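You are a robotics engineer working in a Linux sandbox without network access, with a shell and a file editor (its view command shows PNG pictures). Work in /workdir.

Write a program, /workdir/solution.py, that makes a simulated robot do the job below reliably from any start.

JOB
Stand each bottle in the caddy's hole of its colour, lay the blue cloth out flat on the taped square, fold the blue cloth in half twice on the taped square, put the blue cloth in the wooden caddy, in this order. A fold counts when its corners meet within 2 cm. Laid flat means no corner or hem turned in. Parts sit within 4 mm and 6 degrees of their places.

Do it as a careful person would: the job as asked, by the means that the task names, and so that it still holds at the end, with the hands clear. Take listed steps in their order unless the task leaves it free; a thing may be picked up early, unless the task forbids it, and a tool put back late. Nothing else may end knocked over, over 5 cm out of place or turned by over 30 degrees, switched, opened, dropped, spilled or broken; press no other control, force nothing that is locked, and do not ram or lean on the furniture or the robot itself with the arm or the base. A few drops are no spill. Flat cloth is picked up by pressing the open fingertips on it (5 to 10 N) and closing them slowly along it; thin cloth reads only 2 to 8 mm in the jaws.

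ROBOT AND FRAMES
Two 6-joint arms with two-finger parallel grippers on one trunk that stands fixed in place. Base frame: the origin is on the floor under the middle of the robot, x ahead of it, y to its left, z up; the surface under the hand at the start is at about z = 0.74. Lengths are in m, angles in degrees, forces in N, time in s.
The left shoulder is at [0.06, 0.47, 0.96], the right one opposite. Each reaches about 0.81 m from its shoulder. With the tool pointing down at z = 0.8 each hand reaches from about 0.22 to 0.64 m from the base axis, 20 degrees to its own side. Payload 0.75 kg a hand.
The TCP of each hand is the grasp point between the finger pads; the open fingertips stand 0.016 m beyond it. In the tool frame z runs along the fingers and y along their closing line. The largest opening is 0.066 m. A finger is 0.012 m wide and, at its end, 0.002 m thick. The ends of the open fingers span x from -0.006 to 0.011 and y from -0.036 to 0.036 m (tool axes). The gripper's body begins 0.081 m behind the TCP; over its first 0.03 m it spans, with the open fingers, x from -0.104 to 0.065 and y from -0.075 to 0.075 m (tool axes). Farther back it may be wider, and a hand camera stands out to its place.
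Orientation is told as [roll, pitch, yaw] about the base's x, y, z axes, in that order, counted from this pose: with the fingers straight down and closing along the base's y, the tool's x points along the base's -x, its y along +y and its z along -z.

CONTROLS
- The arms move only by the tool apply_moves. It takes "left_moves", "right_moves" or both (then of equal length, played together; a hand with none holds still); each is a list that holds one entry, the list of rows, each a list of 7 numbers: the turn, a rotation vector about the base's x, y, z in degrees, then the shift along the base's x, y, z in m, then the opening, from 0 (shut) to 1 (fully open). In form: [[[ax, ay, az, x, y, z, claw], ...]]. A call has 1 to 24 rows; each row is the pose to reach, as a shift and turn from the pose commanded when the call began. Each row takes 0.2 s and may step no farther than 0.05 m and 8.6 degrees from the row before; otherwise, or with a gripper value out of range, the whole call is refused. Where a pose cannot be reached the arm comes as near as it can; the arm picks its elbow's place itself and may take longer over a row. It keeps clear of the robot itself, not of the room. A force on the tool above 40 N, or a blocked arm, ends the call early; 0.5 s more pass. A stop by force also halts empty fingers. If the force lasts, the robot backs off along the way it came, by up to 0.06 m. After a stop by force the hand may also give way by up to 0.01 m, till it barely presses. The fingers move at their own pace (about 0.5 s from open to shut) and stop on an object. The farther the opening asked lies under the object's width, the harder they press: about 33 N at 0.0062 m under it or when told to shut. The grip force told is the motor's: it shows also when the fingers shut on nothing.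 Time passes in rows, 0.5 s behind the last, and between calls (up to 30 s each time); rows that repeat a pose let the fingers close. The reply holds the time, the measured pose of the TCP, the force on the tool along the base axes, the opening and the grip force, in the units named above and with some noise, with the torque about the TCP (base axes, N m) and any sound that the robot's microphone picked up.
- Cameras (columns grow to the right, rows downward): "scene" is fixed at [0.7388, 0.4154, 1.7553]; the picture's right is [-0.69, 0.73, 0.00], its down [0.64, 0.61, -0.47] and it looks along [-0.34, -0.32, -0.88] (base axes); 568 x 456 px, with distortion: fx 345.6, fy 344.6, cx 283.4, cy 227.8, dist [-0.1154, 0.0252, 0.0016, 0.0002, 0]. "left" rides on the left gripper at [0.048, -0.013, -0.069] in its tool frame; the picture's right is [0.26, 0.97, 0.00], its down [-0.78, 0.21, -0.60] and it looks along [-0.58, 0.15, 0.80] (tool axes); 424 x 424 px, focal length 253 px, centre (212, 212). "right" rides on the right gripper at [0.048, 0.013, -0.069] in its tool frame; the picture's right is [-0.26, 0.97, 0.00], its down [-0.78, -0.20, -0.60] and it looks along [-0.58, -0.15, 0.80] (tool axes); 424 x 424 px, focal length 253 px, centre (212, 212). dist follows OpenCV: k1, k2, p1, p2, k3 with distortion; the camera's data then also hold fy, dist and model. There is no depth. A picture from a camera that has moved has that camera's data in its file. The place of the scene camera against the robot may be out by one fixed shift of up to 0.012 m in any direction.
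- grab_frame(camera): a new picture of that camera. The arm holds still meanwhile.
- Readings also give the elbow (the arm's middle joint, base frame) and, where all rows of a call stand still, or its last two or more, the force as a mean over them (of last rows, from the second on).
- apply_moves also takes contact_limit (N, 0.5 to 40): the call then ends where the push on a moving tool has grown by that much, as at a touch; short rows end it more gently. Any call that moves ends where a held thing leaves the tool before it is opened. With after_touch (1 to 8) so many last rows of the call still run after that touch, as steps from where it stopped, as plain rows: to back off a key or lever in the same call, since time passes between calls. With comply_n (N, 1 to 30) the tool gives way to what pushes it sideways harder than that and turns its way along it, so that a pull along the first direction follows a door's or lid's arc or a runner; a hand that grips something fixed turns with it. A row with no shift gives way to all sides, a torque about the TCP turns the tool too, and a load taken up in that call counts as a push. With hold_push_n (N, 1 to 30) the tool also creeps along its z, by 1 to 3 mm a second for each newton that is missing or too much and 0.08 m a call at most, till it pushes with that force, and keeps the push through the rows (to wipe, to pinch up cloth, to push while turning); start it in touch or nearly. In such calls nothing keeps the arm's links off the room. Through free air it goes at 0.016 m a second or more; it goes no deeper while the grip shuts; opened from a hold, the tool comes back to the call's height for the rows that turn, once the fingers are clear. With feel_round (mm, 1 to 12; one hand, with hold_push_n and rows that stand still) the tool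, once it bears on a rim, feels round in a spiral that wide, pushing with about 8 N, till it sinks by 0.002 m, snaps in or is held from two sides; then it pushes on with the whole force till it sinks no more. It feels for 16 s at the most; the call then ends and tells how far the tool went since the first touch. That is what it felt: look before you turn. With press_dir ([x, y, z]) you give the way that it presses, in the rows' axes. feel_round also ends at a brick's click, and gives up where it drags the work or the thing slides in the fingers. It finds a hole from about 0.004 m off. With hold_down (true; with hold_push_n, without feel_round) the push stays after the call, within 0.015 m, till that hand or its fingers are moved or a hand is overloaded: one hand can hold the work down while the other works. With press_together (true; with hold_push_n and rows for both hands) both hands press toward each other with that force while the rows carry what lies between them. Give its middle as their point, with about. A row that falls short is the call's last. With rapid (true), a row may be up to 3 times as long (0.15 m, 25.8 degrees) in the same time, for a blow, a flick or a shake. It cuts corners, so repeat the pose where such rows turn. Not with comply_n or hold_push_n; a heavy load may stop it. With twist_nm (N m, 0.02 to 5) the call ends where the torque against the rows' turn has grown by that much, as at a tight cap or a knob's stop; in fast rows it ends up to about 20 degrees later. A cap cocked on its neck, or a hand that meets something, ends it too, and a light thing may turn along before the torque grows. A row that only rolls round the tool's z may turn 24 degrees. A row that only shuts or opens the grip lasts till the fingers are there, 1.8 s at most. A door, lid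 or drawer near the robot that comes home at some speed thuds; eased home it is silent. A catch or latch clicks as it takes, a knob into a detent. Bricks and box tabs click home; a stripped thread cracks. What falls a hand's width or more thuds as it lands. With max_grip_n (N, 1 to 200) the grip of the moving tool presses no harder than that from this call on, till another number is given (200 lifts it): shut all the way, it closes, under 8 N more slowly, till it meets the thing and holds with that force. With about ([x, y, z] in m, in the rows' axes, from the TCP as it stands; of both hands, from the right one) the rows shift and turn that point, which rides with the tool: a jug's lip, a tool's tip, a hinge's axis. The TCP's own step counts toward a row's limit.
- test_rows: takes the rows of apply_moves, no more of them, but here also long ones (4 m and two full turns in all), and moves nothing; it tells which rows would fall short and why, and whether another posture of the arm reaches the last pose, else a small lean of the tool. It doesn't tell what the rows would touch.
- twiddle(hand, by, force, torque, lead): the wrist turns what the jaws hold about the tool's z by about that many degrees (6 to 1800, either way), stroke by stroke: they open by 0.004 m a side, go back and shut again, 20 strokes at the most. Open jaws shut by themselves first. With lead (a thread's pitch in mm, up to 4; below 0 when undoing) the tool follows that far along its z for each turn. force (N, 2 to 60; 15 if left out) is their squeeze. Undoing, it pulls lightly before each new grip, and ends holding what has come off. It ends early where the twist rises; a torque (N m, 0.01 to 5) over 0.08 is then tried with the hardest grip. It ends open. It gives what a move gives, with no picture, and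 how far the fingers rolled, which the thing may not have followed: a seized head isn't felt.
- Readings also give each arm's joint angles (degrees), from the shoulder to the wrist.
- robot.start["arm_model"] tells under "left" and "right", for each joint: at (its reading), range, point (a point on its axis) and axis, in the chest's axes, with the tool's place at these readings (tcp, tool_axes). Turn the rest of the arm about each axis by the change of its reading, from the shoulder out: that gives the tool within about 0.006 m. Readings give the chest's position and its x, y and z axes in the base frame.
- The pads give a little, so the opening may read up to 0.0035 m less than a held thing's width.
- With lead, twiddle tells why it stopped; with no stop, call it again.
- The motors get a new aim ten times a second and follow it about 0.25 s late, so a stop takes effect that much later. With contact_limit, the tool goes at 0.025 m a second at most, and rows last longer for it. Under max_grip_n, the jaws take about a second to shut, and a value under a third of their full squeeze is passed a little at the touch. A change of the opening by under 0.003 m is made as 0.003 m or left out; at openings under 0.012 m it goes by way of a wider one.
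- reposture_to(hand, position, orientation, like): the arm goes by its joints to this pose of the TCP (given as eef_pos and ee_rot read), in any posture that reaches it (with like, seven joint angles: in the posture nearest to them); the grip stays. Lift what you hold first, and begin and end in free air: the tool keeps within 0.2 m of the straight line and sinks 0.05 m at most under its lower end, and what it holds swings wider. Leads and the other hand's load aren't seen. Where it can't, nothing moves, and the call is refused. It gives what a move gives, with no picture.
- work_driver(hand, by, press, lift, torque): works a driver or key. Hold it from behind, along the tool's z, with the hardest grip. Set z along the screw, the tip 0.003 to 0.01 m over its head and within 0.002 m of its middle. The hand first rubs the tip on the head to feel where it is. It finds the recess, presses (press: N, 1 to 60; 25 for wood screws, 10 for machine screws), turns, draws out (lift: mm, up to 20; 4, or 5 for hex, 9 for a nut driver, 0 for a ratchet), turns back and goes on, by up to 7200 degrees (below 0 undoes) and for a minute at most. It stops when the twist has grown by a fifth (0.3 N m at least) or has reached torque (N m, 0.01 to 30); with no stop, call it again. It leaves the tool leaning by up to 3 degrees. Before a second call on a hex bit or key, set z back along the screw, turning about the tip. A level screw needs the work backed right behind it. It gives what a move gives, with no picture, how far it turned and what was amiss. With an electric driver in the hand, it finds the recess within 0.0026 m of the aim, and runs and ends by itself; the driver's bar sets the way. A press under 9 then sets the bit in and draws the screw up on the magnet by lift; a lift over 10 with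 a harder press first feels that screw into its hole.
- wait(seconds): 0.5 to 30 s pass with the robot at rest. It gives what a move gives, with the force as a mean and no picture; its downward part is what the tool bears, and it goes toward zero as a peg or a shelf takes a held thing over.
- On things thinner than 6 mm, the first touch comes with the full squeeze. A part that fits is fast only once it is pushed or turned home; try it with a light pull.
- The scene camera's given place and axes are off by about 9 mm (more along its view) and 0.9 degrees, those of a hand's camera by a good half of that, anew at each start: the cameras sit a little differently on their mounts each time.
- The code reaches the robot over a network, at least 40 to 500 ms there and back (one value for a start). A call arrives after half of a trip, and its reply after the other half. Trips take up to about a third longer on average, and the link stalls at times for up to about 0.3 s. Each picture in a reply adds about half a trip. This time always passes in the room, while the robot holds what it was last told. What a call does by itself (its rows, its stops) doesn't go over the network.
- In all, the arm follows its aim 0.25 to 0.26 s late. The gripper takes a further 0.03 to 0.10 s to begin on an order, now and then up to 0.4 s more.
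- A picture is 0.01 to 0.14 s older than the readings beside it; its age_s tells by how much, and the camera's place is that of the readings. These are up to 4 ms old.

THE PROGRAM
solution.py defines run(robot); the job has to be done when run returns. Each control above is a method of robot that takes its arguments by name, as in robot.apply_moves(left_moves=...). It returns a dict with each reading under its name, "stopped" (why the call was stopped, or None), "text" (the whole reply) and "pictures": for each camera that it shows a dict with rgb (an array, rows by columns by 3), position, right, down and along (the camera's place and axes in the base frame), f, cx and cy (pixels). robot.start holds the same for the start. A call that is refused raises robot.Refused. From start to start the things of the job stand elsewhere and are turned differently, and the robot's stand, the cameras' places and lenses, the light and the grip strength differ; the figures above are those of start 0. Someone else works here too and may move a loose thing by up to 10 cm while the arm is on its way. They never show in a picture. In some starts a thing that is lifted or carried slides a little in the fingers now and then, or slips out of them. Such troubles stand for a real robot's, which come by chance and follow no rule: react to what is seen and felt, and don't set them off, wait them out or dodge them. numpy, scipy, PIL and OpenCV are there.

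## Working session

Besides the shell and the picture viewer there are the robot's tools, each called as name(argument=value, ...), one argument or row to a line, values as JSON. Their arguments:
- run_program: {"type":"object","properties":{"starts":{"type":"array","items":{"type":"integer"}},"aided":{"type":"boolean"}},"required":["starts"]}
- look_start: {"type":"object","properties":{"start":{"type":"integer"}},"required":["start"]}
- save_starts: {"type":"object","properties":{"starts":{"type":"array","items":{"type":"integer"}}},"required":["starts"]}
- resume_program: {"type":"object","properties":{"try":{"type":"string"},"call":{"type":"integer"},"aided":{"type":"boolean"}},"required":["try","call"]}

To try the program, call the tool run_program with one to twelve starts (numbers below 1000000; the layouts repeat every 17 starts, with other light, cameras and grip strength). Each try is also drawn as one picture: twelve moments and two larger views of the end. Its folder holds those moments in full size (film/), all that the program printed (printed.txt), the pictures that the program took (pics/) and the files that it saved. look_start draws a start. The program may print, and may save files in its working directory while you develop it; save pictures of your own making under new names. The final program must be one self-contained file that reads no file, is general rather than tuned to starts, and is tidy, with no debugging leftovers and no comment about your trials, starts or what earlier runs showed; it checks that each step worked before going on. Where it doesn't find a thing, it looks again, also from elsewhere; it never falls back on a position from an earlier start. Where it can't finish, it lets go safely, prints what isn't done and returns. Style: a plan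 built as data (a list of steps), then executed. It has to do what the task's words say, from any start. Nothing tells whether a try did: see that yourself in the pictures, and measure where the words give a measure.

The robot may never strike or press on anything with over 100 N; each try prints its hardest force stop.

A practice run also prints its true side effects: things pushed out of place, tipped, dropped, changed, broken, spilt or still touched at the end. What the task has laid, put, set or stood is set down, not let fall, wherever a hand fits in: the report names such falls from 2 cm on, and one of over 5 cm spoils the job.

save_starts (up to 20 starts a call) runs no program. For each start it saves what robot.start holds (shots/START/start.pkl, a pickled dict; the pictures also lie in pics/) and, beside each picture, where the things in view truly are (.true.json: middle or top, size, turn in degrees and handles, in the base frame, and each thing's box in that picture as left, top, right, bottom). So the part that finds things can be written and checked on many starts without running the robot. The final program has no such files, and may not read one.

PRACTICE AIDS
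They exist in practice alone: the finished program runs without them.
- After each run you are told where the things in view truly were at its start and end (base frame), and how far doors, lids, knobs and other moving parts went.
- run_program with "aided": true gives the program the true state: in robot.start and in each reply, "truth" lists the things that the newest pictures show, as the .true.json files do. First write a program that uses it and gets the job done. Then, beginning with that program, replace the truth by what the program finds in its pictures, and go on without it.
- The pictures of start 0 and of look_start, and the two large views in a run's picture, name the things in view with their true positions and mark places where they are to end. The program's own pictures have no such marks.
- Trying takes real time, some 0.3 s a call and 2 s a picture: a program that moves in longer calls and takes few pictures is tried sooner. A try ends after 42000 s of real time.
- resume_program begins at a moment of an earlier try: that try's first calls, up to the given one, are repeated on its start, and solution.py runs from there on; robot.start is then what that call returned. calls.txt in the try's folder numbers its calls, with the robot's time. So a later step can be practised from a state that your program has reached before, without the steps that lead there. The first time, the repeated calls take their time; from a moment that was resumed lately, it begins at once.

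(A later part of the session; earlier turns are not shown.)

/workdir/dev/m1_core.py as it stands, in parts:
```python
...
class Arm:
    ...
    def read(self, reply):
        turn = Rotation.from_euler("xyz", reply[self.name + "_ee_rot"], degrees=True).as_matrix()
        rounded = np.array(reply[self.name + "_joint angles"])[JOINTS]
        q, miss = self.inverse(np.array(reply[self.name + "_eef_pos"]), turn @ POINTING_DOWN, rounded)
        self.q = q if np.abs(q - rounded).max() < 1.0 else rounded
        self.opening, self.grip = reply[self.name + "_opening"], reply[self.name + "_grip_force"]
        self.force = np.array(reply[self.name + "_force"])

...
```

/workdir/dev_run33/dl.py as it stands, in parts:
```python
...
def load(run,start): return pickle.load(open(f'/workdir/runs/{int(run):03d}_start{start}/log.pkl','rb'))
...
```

```bash
cd /workdir/dev; cat > t74.py <<'E'
"""probe analysis"""
import json,glob,sys,numpy as np
np.set_printoptions(suppress=True,linewidth=200)
rows=[]
for f in sorted(glob.glob(f'/workdir/runs/{sys.argv[1]}_start*/probes.jsonl')):
    for i,l in enumerate(open(f)):
        k=json.loads(l); a=np.array(k['a']); b=np.array([-a[1],a[0]])
        C=lambda t: np.array(k[t]['C'])[:,:2]
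        def mv(t0,t1):
            d=(C(t1)-C(t0))@a; return np.array([-d[0],-d[1],d[3],d[2]])  # LT LB RT RB inward
        m=mv('p0','p1'); sl=(np.array(k['p1']['p'])-k['p0']['p'])[:2]@a
        k.update(m=m,slid=sl,start=f.split('/')[-2][-2:],i=i,res=mv('p0','p3'),m2=mv('p0','p2') if 'p2' in k else None); rows.append(k)
if __name__=='__main__':
  for k in sorted(rows,key=lambda k:(k['lean'],k['force'])):
    print(k['start'],'%2d'%k['i'],'lean %2d F %2d (%4.1f) rows %2d roll %2d sw %2d w %2.0f in %2.0f s %3.0f'%(k['lean'],k['force'],k['p0']['F'][2],k['rows'],k['roll'],k['sweep'],k['width']*1e3,k['inset']*1e3,k['s']*1e3),'dop %4.1f slid %4.1f'%((k['p0']['op']-k['p1']['op'])*1e3,k['slid']),'LT LB RT RB',np.round(k['m']).astype(int),'' if k['m2'] is None else np.round(k['m2']).astype(int))
E
python3 t74.py 034
```

```text
66  4 lean  0 F  3 ( 5.8) rows 12 roll  0 sw  1 w 59 in 33 s  49 dop 17.2 slid -8.7 LT LB RT RB [22 22 -1 -1] 
66  8 lean  0 F  3 ( 6.6) rows  1 roll -1 sw -1 w 58 in 18 s -71 dop 16.4 slid  9.6 LT LB RT RB [ 3  3 17 17] 
66 13 lean  0 F  3 ( 9.2) rows  1 roll  1 sw -1 w 55 in 14 s  50 dop 19.2 slid  8.9 LT LB RT RB [1 1 6 0] 
66 28 lean  0 F  3 ( 9.2) rows  6 roll  1 sw  0 w 46 in 29 s  51 dop 17.8 slid  1.6 LT LB RT RB [11 12  1  2] [22 23  9  9]
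66 29 lean  0 F  3 ( 6.5) rows 12 roll -1 sw  1 w 61 in 29 s -69 dop 17.6 slid -6.6 LT LB RT RB [0 0 3 3] 
67  6 lean  0 F  3 ( 4.1) rows  1 roll -1 sw  0 w 39 in 18 s -49 dop 19.4 slid -0.1 LT LB RT RB [8 7 9 7] 
68  4 lean  0 F  3 ( 6.5) rows 12 roll  0 sw  0 w 56 in 25 s  36 dop 19.5 slid  0.2 LT LB RT RB [12 11  6  7] 
70  2 lean  0 F  3 ( 3.3) rows  1 roll  0 sw -1 w 58 in 17 s  43 dop 19.4 slid  8.0 LT LB RT RB [ 2  3 15 14] [ 5  6 30 29]
70  3 lean  0 F  3 ( 8.7) rows 12 roll -1 sw -1 w 45 in 18 s -49 dop 19.5 slid  6.8 LT LB RT RB [-3 -2 21 22] 
70  6 lean  0 F  3 ( 5.6) rows  3 roll  0 sw  1 w 47 in 28 s  54 dop 16.8 slid -7.1 LT LB RT RB [21 22  1  2] 
70  8 lean  0 F  3 (13.1) rows  3 roll  0 sw  0 w 60 in 17 s -33 dop 18.9 slid  0.3 LT LB RT RB [ 7  8 11  7] 
71  9 lean  0 F  3 ( 8.4) rows 12 roll  0 sw -1 w 61 in 15 s -70 dop 19.3 slid  7.7 LT LB RT RB [ 0  0 17 17] 
74  5 lean  0 F  3 ( 5.0) rows  1 roll  1 sw -1 w 61 in 19 s -42 dop 17.1 slid  6.0 LT LB RT RB [ 5  5 15 15] 
64  6 lean  0 F  7 (17.6) rows  6 roll  0 sw  1 w 63 in 20 s  57 dop 19.0 slid -8.2 LT LB RT RB [18 18 -1 -1] 
66 11 lean  0 F  7 ( 9.7) rows  3 roll -1 sw -1 w 58 in 18 s -37 dop 17.6 slid  6.4 LT LB RT RB [ 8  7 16 15] 
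66 19 lean  0 F  7 (16.7) rows 12 roll  0 sw  0 w 41 in 18 s  48 dop 19.6 slid  0.3 LT LB RT RB [14 12  7  7] 
66 21 lean  0 F  7 (10.3) rows  6 roll -1 sw  0 w 56 in 34 s -52 dop 17.8 slid -1.1 LT LB RT RB [6 7 9 9] 
66 26 lean  0 F  7 (14.9) rows  1 roll  0 sw  0 w 62 in 33 s -59 dop 18.2 slid -0.0 LT LB RT RB [7 8 9 9] [14 16 18 18]
67 10 lean  0 F  7 (10.3) rows  6 roll  1 sw  0 w 46 in 20 s -57 dop 18.6 slid -0.0 LT LB RT RB [6 6 9 9] 
68  2 lean  0 F  7 (10.9) rows  6 roll  1 sw  1 w 50 in 25 s  30 dop 18.8 slid -4.9 LT LB RT RB [17 17  3  3] 
68  5 lean  0 F  7 ( 3.0) rows 12 roll  1 sw  0 w 53 in 24 s -51 dop 17.2 slid  0.3 LT LB RT RB [ 4  4 12 10] 
70  1 lean  0 F  7 ( 7.7) rows  3 roll  0 sw -1 w 45 in 14 s  63 dop 17.8 slid  7.6 LT LB RT RB [ 6  6 16 16] [ 7  5 25 25]
70  9 lean  0 F  7 ( 8.7) rows  6 roll -1 sw  0 w 46 in 24 s  64 dop 17.3 slid  0.5 LT LB RT RB [5 4 8 9] 
71  6 lean  0 F  7 ( 9.4) rows  1 roll  0 sw  1 w 43 in 28 s -46 dop 18.7 slid -5.2 LT LB RT RB [-1 -2 11  4] 
64  5 lean  0 F 12 (15.3) rows 12 roll -1 sw  0 w 43 in 14 s  64 dop 18.2 slid  0.2 LT LB RT RB [11  4  6  6] [18 -5 13 12]
66  7 lean  0 F 12 (18.2) rows  3 roll  1 sw  1 w 60 in 23 s -37 dop 17.8 slid -4.2 LT LB RT RB [7 7 7 7] 
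66 27 lean  0 F 12 (18.1) rows  1 roll  0 sw  0 w 66 in 29 s -61 dop 17.6 slid -0.7 LT LB RT RB [6 5 9 9] 
67  2 lean  0 F 12 (13.2) rows  6 roll -1 sw  1 w 56 in 17 s  43 dop 16.3 slid -7.6 LT LB RT RB [20 19  3  2] [36 35  4  3]
67  7 lean  0 F 12 (16.5) rows  3 roll -1 sw  1 w 44 in 30 s  42 dop 17.9 slid -5.1 LT LB RT RB [17  5  7  6] 
68  3 lean  0 F 12 (19.1) rows  1 roll -1 sw  0 w 45 in 25 s  47 dop 17.8 slid -1.3 LT LB RT RB [16  8 10 10] [13  4 21 21]
68  8 lean  0 F 12 (17.0) rows  3 roll  0 sw  0 w 63 in 25 s  67 dop 18.5 slid  0.1 LT LB RT RB [13 13  9 10] 
70 10 lean  0 F 12 (20.9) rows  6 roll  0 sw  1 w 63 in 34 s  70 dop 20.0 slid -5.1 LT LB RT RB [15 16  0  0] [30 30  3  3]
70 11 lean  0 F 12 (19.8) rows  1 roll -1 sw  0 w 53 in 33 s  52 dop 18.7 slid -3.0 LT LB RT RB [8 3 8 8] 
71  0 lean  0 F 12 (17.7) rows  1 roll -1 sw -1 w 60 in 27 s  52 dop 18.5 slid  4.2 LT LB RT RB [ 7  7 14 14] 
71  7 lean  0 F 12 (13.5) rows  3 roll  0 sw  0 w 60 in 21 s  70 dop 18.1 slid -1.1 LT LB RT RB [9 8 0 0] 
74 15 lean  0 F 12 (19.7) rows  6 roll  1 sw  0 w 52 in 29 s  32 dop 18.0 slid  3.1 LT LB RT RB [ 8  8 13 14] 
66  2 lean  0 F 18 (24.0) rows  3 roll  0 sw  0 w 43 in 19 s  44 dop 19.8 slid -0.8 LT LB RT RB [15 16  8  8] [21 22 13 14]
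67  3 lean  0 F 18 (24.5) rows  1 roll  1 sw -1 w 48 in 31 s  53 dop 19.8 slid  5.9 LT LB RT RB [6 6 8 7] 
67  8 lean  0 F 18 (27.2) rows  1 roll  0 sw  1 w 49 in 15 s -40 dop 16.7 slid -5.5 LT LB RT RB [13 14  8  8] 
67  9 lean  0 F 18 (19.5) rows  3 roll -1 sw -1 w 56 in 25 s  71 dop 19.3 slid  7.0 LT LB RT RB [3 3 9 9] 
71  8 lean  0 F 18 (23.0) rows  3 roll  1 sw -1 w 46 in 32 s  58 dop 18.1 slid  6.3 LT LB RT RB [ 2  4 -1 -1] [6 5 5 6]
74  9 lean  0 F 18 (23.5) rows  6 roll  0 sw -1 w 56 in 21 s -46 dop 18.0 slid  6.8 LT LB RT RB [ 4  4 18 19] 
74 12 lean  0 F 18 (19.8) rows  1 roll  0 sw -1 w 64 in 23 s -56 dop 16.2 slid  8.2 LT LB RT RB [ 0 -1 17 19] 
74 13 lean  0 F 18 (21.0) rows  6 roll  0 sw -1 w 47 in 17 s  34 dop 18.0 slid  5.4 LT LB RT RB [ 5  5  9 11] 
64 11 lean 15 F  3 (11.6) rows 12 roll -1 sw  0 w 54 in 29 s -64 dop 18.0 slid  0.3 LT LB RT RB [ 8  8 17 16] 
66  5 lean 15 F  3 (14.1) rows  3 roll  1 sw -1 w 63 in 31 s -61 dop 18.8 slid  8.0 LT LB RT RB [ 2  0 22 22] [ 2  0 40 40]
66 14 lean 15 F  3 ( 9.4) rows  3 roll  0 sw  0 w 61 in 31 s -37 dop 18.2 slid -0.3 LT LB RT RB [ 9  9  9 10] 
66 18 lean 15 F  3 ( 9.0) rows  1 roll  0 sw  0 w 41 in 17 s  58 dop 17.6 slid -0.2 LT LB RT RB [11 12  6  7] 
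68  1 lean 15 F  3 ( 3.5) rows  6 roll -1 sw  1 w 44 in 17 s -56 dop 19.1 slid -6.2 LT LB RT RB [1 0 1 0] 
70 14 lean 15 F  3 (10.1) rows  6 roll  0 sw  0 w 52 in 32 s  48 dop 19.9 slid  0.1 LT LB RT RB [18 18  5  6] [28 29 11 13]
71  4 lean 15 F  3 ( 7.8) rows  6 roll  1 sw  0 w 51 in 32 s  63 dop 18.9 slid -0.3 LT LB RT RB [15 14  2  0] [24 22 10  1]
71 10 lean 15 F  3 ( 9.2) rows  1 roll  1 sw  0 w 52 in 21 s  33 dop 26.4 slid  0.2 LT LB RT RB [ 6 11  6 -4] 
74 10 lean 15 F  3 (10.3) rows  6 roll  0 sw  0 w 62 in 15 s  49 dop 17.4 slid  0.7 LT LB RT RB [10 10  2  2] 
74 11 lean 15 F  3 ( 6.4) rows  1 roll  1 sw -1 w 57 in 24 s -48 dop 17.4 slid  7.5 LT LB RT RB [7 8 8 6] 
74 14 lean 15 F  3 ( 9.2) rows  1 roll  0 sw -1 w 54 in 23 s  68 dop 19.8 slid  7.9 LT LB RT RB [ 5  5 13 13] 
64  1 lean 15 F  7 (10.0) rows  6 roll  1 sw  0 w 40 in 22 s  36 dop 20.6 slid -0.8 LT LB RT RB [11 12 -1 -2] [17 18 -4 -4]
64  8 lean 15 F  7 (11.2) rows 12 roll  0 sw  1 w 51 in 20 s -61 dop 18.0 slid -5.9 LT LB RT RB [16 17  9  7] 
64  9 lean 15 F  7 (13.4) rows  3 roll -1 sw  0 w 61 in 32 s  62 dop 17.7 slid -0.7 LT LB RT RB [13 13  5  5] 
66  1 lean 15 F  7 (11.8) rows  6 roll -1 sw -1 w 64 in 30 s  49 dop 19.2 slid  5.8 LT LB RT RB [ 7  7 15 15] 
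66  3 lean 15 F  7 (15.4) rows 12 roll  0 sw  0 w 42 in 27 s -54 dop 18.6 slid  0.2 LT LB RT RB [11 11 16 14] 
66  9 lean 15 F  7 ( 9.6) rows 12 roll  0 sw  0 w 46 in 29 s -64 dop 19.2 slid -0.3 LT LB RT RB [11 11 12 12] 
66 20 lean 15 F  7 (12.7) rows 12 roll  0 sw  0 w 55 in 24 s -30 dop 17.4 slid -1.4 LT LB RT RB [6 7 9 9] 
66 23 lean 15 F  7 (10.4) rows  3 roll  0 sw -1 w 65 in 33 s  57 dop 15.8 slid  7.2 LT LB RT RB [ 5  5 14 15] [12  9 29 30]
66 25 lean 15 F  7 (13.4) rows  6 roll -1 sw  1 w 44 in 17 s  67 dop 18.0 slid -5.3 LT LB RT RB [14  8  0  0] 
67  1 lean 15 F  7 (13.8) rows  1 roll  1 sw  1 w 64 in 18 s -34 dop 18.6 slid -5.1 LT LB RT RB [13 13  6  6] 
70  7 lean 15 F  7 (14.0) rows  6 roll  0 sw  1 w 40 in 18 s -41 dop 19.2 slid -7.0 LT LB RT RB [5 4 4 5] 
70 13 lean 15 F  7 (12.1) rows  6 roll  0 sw  0 w 46 in 20 s -36 dop 18.8 slid  0.3 LT LB RT RB [ 8  8 11 11] [15 15 21 18]
71  5 lean 15 F  7 (12.8) rows  6 roll  0 sw -1 w 45 in 26 s  66 dop 19.8 slid  7.4 LT LB RT RB [ 4  4 12 13] 
74  3 lean 15 F  7 (10.5) rows  6 roll  0 sw  0 w 51 in 25 s -46 dop 19.8 slid  1.2 LT LB RT RB [ 3  4 10  9] 
64  4 lean 15 F 12 (15.6) rows 12 roll  0 sw  0 w 51 in 29 s  39 dop 18.7 slid -1.4 LT LB RT RB [15 13  7  6] 
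67  0 lean 15 F 12 (17.7) rows  6 roll  0 sw  0 w 53 in 20 s  35 dop 18.6 slid -0.4 LT LB RT RB [12 10  8  9] 
67  4 lean 15 F 12 (18.9) rows  1 roll -1 sw  0 w 57 in 29 s  59 dop 19.4 slid -2.5 LT LB RT RB [15 16  6  6] 
70  4 lean 15 F 12 (14.6) rows  3 roll  0 sw  0 w 47 in 15 s  59 dop 17.8 slid  0.8 LT LB RT RB [9 8 8 9] [16 14 16 16]
74  7 lean 15 F 12 (17.7) rows  3 roll  0 sw  0 w 51 in 27 s  36 dop 17.4 slid  1.3 LT LB RT RB [15 13 12 12] 
64  7 lean 15 F 18 (22.9) rows 12 roll -1 sw  1 w 40 in 27 s  62 dop 17.8 slid -6.9 LT LB RT RB [24  6  3  2] 
66 10 lean 15 F 18 (22.7) rows  1 roll  0 sw -1 w 53 in 34 s -38 dop 19.0 slid  6.3 LT LB RT RB [ 3  3 18 17] [ 5  5 31 31]
66 12 lean 15 F 18 (29.1) rows  3 roll -1 sw  1 w 60 in 22 s -50 dop 18.2 slid -5.8 LT LB RT RB [15 12  5  5] 
66 15 lean 15 F 18 (22.4) rows  3 roll -1 sw  0 w 59 in 32 s -66 dop 17.0 slid -1.7 LT LB RT RB [8 8 8 7] [15 16 13 13]
66 17 lean 15 F 18 (23.3) rows  1 roll -1 sw  1 w 61 in 17 s  52 dop 17.8 slid -4.8 LT LB RT RB [16 18  1  2] 
66 24 lean 15 F 18 (27.4) rows  6 roll  0 sw -1 w 64 in 30 s -32 dop 17.4 slid  8.1 LT LB RT RB [ 0  0 19 18] 
67  5 lean 15 F 18 (22.0) rows  1 roll  0 sw  0 w 50 in 20 s  70 dop 18.3 slid -1.8 LT LB RT RB [12 14  6  6] [22 24 13 13]
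68  0 lean 15 F 18 (20.1) rows 12 roll  0 sw  0 w 57 in 27 s -66 dop 18.8 slid  0.2 LT LB RT RB [11 11 12 12] [14 14 23 23]
68  6 lean 15 F 18 (25.6) rows  3 roll  1 sw -1 w 51 in 17 s  53 dop 17.9 slid  4.9 LT LB RT RB [ 6  6 10  8] 
68  9 lean 15 F 18 (19.2) rows 12 roll  0 sw -1 w 64 in 30 s -31 dop 17.5 slid  8.9 LT LB RT RB [ 0 -1 23 23] [ 0 -1 40 40]
70  0 lean 15 F 18 (22.4) rows  6 roll  0 sw  0 w 48 in 33 s  60 dop 17.5 slid -2.4 LT LB RT RB [13 11  6  6] [20 16 13 14]
74  6 lean 15 F 18 (20.1) rows  3 roll  0 sw  1 w 53 in 32 s  45 dop 17.1 slid -5.8 LT LB RT RB [22 23  0  0] 
64  2 lean 30 F  3 (11.6) rows  6 roll  0 sw  0 w 53 in 30 s -53 dop 17.8 slid  0.4 LT LB RT RB [12 12 11  3] 
66  6 lean 30 F  3 ( 9.2) rows  6 roll -1 sw -1 w 48 in 16 s  71 dop 18.4 slid  7.6 LT LB RT RB [ 4  3 11 11] [ 4  5 26 27]
66 22 lean 30 F  3 (10.3) rows  6 roll  0 sw  0 w 63 in 16 s  45 dop 18.4 slid -0.4 LT LB RT RB [11 13  5  5] 
68  7 lean 30 F  3 (10.7) rows 12 roll -1 sw -1 w 66 in 20 s  54 dop 18.5 slid  7.3 LT LB RT RB [ 3  4 11 11] 
71  2 lean 30 F  3 (10.2) rows  6 roll  1 sw  0 w 51 in 27 s  51 dop 18.3 slid -0.7 LT LB RT RB [14 13  8  8] [28 25 14 13]
74  0 lean 30 F  3 ( 8.2) rows  6 roll  0 sw  0 w 57 in 27 s -52 dop 18.6 slid  1.0 LT LB RT RB [ 8  7 10 11] [19  7 17  8]
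74  8 lean 30 F  3 ( 9.9) rows  1 roll  1 sw -1 w 59 in 14 s  65 dop 20.1 slid  8.5 LT LB RT RB [3 3 0 0] 
64  3 lean 30 F  7 (13.1) rows  6 roll  0 sw  0 w 64 in 15 s  40 dop 17.3 slid  0.3 LT LB RT RB [9 8 6 6] 
71  1 lean 30 F  7 (13.3) rows  3 roll  1 sw -1 w 54 in 32 s -39 dop 20.2 slid  8.4 LT LB RT RB [ 4  5 17 17] 
74  2 lean 30 F  7 (13.2) rows  1 roll -1 sw  0 w 43 in 32 s -31 dop 18.3 slid -0.7 LT LB RT RB [ 8  3 10 12] 
64  0 lean 30 F 12 (17.5) rows 12 roll  1 sw -1 w 41 in 20 s  52 dop 19.7 slid  9.0 LT LB RT RB [ 1  2 18  8] 
66 16 lean 30 F 12 (17.5) rows  1 roll  0 sw  0 w 41 in 23 s  44 dop 17.8 slid  0.1 LT LB RT RB [12 12 -1 -1] [26 27  4  4]
67 11 lean 30 F 12 (16.5) rows 12 roll  0 sw  0 w 60 in 27 s  70 dop 19.0 slid -2.0 LT LB RT RB [12 13  5  5] 
70 12 lean 30 F 12 (16.3) rows  6 roll -1 sw  0 w 47 in 34 s  56 dop 19.9 slid -2.0 LT LB RT RB [24 26  8  8] 
74  1 lean 30 F 12 (17.3) rows 12 roll  1 sw  0 w 60 in 24 s  71 dop 19.5 slid  3.5 LT LB RT RB [ 8  8  9 10] 
74  4 lean 30 F 12 (18.0) rows 12 roll  0 sw  0 w 64 in 27 s  68 dop 17.7 slid -3.1 LT LB RT RB [16 16 -1 -1] 
64 10 lean 30 F 18 (28.4) rows 12 roll  0 sw  0 w 60 in 18 s  52 dop 19.2 slid  1.5 LT LB RT RB [ 9  8 11 10] 
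66  0 lean 30 F 18 (24.7) rows  3 roll  1 sw  1 w 41 in 26 s  59 dop 19.2 slid -5.5 LT LB RT RB [25 24  7  7] [37 32 10 10]
68 10 lean 30 F 18 (22.3) rows 12 roll  0 sw  1 w 49 in 21 s  52 dop 17.8 slid -6.5 LT LB RT RB [21 21  0  0] [42 44  0 -1]
70  5 lean 30 F 18 (22.1) rows  3 roll  0 sw -1 w 46 in 32 s  42 dop 16.5 slid  6.2 LT LB RT RB [ 4  3 13 14] 
71  3 lean 30 F 18 (25.9) rows  1 roll  0 sw  1 w 65 in 32 s  56 dop 19.6 slid -5.5 LT LB RT RB [17 18  5  5] [33 32  7  7]
```

```bash
cd /workdir/dev; cat > t75.py <<'E'
"""fold 2: stage-wise corner moves"""
import sys,re,glob,ast,pickle,numpy as np
np.set_printoptions(suppress=True,linewidth=200)
for run in sys.argv[1:]:
  for f in sorted(glob.glob(f'/workdir/runs/{run}_start*/out.txt')):
    L=open(f).read().split('\n'); log=None
    for i,l in enumerate(L):
        if 'FOLD 2' not in l: continue
        k=next((j for j in range(i,len(L)) if 'SURVEY' in L[j]),None)
        if k is None: continue
        f1=max((j for j in range(i) if 'FOLD 1' in L[j]),default=None)
        log=log or pickle.load(open(f.replace('out.txt','log.pkl'),'rb'))
        n=int(l[1:].split()[0]); n1=int(L[k][1:].split()[0]); C=lambda e: (np.array(e['truth']['blue cloth']['own_corners'])-e['origin'])*1000
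        A=C([e for e in log if e['n']<=int(L[f1][1:].split()[0])][-1])
        near=np.argsort(A[:,0])[:2]; far=np.argsort(A[:,0])[2:]
        near=near[np.argsort(-A[near,1])]; far=far[np.argsort(-A[far,1])]
        order=[near[0],far[0],far[1],near[1]]
        H=C([e for e in log if e['n']<=n+4 and e['tag']=='hover'][-1])[order]
        a=(H[0]+H[1]-H[2]-H[3])[:2]; a/=np.linalg.norm(a); b=np.array([-a[1],a[0]])
        print(f.split('/')[-2][-2:],n,l.split('lean')[-1],[x.split(' op')[1].split()[0] for x in L[i:k] if ' shut ' in x],[x.split('reshut')[1] for x in L[i:k] if 'reshut' in x])
        for e in log:
            if n<e['n']<=n1 and e['cam']=='left' and e['tag'] in('pressed','narrow','shut','up','surveyl'):
                U=C(e)[order]; p=(e['hands']['left'][0]*1000)[:2]
                s='    %-8s n%d'%(e['tag'],e['n'])+' in LT,LB,RT,RB '+str(np.round([-(U-H)[0,:2]@a,-(U-H)[1,:2]@a,(U-H)[3,:2]@a,(U-H)[2,:2]@a]).astype(int))+' op %.1f %.1f'%tuple(1000*e['hands'][h][2] for h in ('left','right'))
                if e['tag']=='pressed': s+=' off-middle T %.1f B %.1f len %.0f %.0f inset T %.0f B %.0f'%((p-(U[0]+U[3])[:2]/2)@a,(p-(U[1]+U[2])[:2]/2)@a,(U[0]-U[3])[:2]@a,(U[1]-U[2])[:2]@a,-(p-(U[0]+U[3])[:2]/2)@b,-(p-(U[1]+U[2])[:2]/2)@b)
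                print(s)
E
python3 t75.py 034; cat t40.py | head -30
```

```text
64 335  -8 ridge (0.02, 0.054) force 7.0 ['11.0', '3.6'] [' [0.0122, 0.0041]', ' [0.0122, 0.0041]', ' [0.011, 0.0036]']
    pressed  n346 in LT,LB,RT,RB [-1 -1 -1 -1] op 54.2 54.2 off-middle T -8.0 B -1.3 len 259 266 inset T 24 B 22
    narrow   n349 in LT,LB,RT,RB [13 15 17 18] op 12.2 13.0
    shut     n354 in LT,LB,RT,RB [12 15 18 18] op 11.0 3.6
    surveyl  n359 in LT,LB,RT,RB [-9 -6 -1 -1] op 66.0 66.0
66 360  0 ridge (0.02, 0.062) force 7.0 ['4.2', '4.2'] []
    pressed  n368 in LT,LB,RT,RB [ 1  1 -3 -4] op 61.6 60.2 off-middle T 1.8 B 1.1 len 258 267 inset T 24 B 26
    narrow   n371 in LT,LB,RT,RB [26 25 22 19] op 14.0 12.4
    shut     n374 in LT,LB,RT,RB [33 31 25 19] op 4.2 4.2
    up       n377 in LT,LB,RT,RB [33 26 31 18] op 4.0 4.2
    surveyl  n385 in LT,LB,RT,RB [ 86 118 165 152] op 63.6 64.8
67 330  -8 ridge (0.02, 0.054) force 13.0 ['4.6', '4.2'] []
    pressed  n337 in LT,LB,RT,RB [ 0  0 -1  0] op 54.3 54.3 off-middle T 4.1 B -0.2 len 248 252 inset T 18 B 19
    narrow   n341 in LT,LB,RT,RB [35 14 12 13] op 13.3 12.5
    shut     n344 in LT,LB,RT,RB [40 15 16 17] op 4.6 4.2
    up       n347 in LT,LB,RT,RB [33 12 24 25] op 4.2 4.2
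    surveyl  n356 in LT,LB,RT,RB [ 53  77 180 175] op 66.1 66.1
68 364  -8 ridge (0.02, 0.054) force 13.0 ['2.6', '2.6'] []
    pressed  n374 in LT,LB,RT,RB [0 0 0 1] op 53.5 53.5 off-middle T 4.7 B 0.2 len 254 271 inset T 19 B 20
    narrow   n377 in LT,LB,RT,RB [21 22 15 17] op 11.6 13.2
    shut     n380 in LT,LB,RT,RB [20 20 16 16] op 2.6 2.6
    surveyl  n385 in LT,LB,RT,RB [-4 -4 -1  1] op 63.4 66.0
70 372  4 ridge (0.02, 0.054) force 13.0 ['2.9', '3.1'] []
    pressed  n383 in LT,LB,RT,RB [ 1  1 -4 -2] op 54.2 53.8 off-middle T -5.0 B -0.4 len 268 269 inset T 18 B 21
    narrow   n386 in LT,LB,RT,RB [23 21 15 17] op 13.4 14.4
    shut     n389 in LT,LB,RT,RB [42 26 31 25] op 2.9 3.1
    surveyl  n394 in LT,LB,RT,RB [10 -1  1  2] op 66.0 66.0
71 249  -8 ridge (0.02, 0.054) force 13.0 ['3.4', '9.7'] [' [0.0036, 0.0099]', ' [0.0034, 0.0097]', ' [0.0034, 0.0097]']
    pressed  n256 in LT,LB,RT,RB [ 2  3 -4  0] op 53.6 53.6 off-middle T -8.5 B 6.0 len 229 253 inset T 26 B 9
    narrow   n260 in LT,LB,RT,RB [21 20 11 11] op 12.0 12.4
    shut     n265 in LT,LB,RT,RB [26 26 19 13] op 3.4 9.7
    up       n268 in LT,LB,RT,RB [28 14 22  8] op 3.4 9.7
    surveyl  n276 in LT,LB,RT,RB [113 222 161  27] op 65.9 63.4
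74 384  -8 ridge (0.02, 0.054) force 7.0 ['10.2', '3.9'] [' [0.012, 0.0045]', ' [0.012, 0.0045]', ' [0.0102, 0.0039]']
    pressed  n391 in LT,LB,RT,RB [-1  0 -3 -3] op 53.4 53.4 off-middle T -3.7 B 0.0 len 262 269 inset T 19 B 20
    narrow   n395 in LT,LB,RT,RB [13 14 17 16] op 12.9 12.0
    shut     n400 in LT,LB,RT,RB [18 19 19 16] op 10.2 3.9
    surveyl  n405 in LT,LB,RT,RB [-4 -2 -4 -5] op 66.0 66.0
from dl import *
# t40.py run:start:n,n ... cols size  -> raw pictures
ims=[]
for a in sys.argv[1:-2]:
    r,s,ns=a.split(':'); L=load(r,s)
    for n in ns.split(','):
        for e in L:
            if str(e['n'])==n or e['tag']==n:
                im=draw(e,'raw',f'{r}/{s}'); ims.append(cv2.resize(im,None,fx=2,fy=2,interpolation=cv2.INTER_CUBIC))
save(ims,int(sys.argv[-2]),int(sys.argv[-1]))
```

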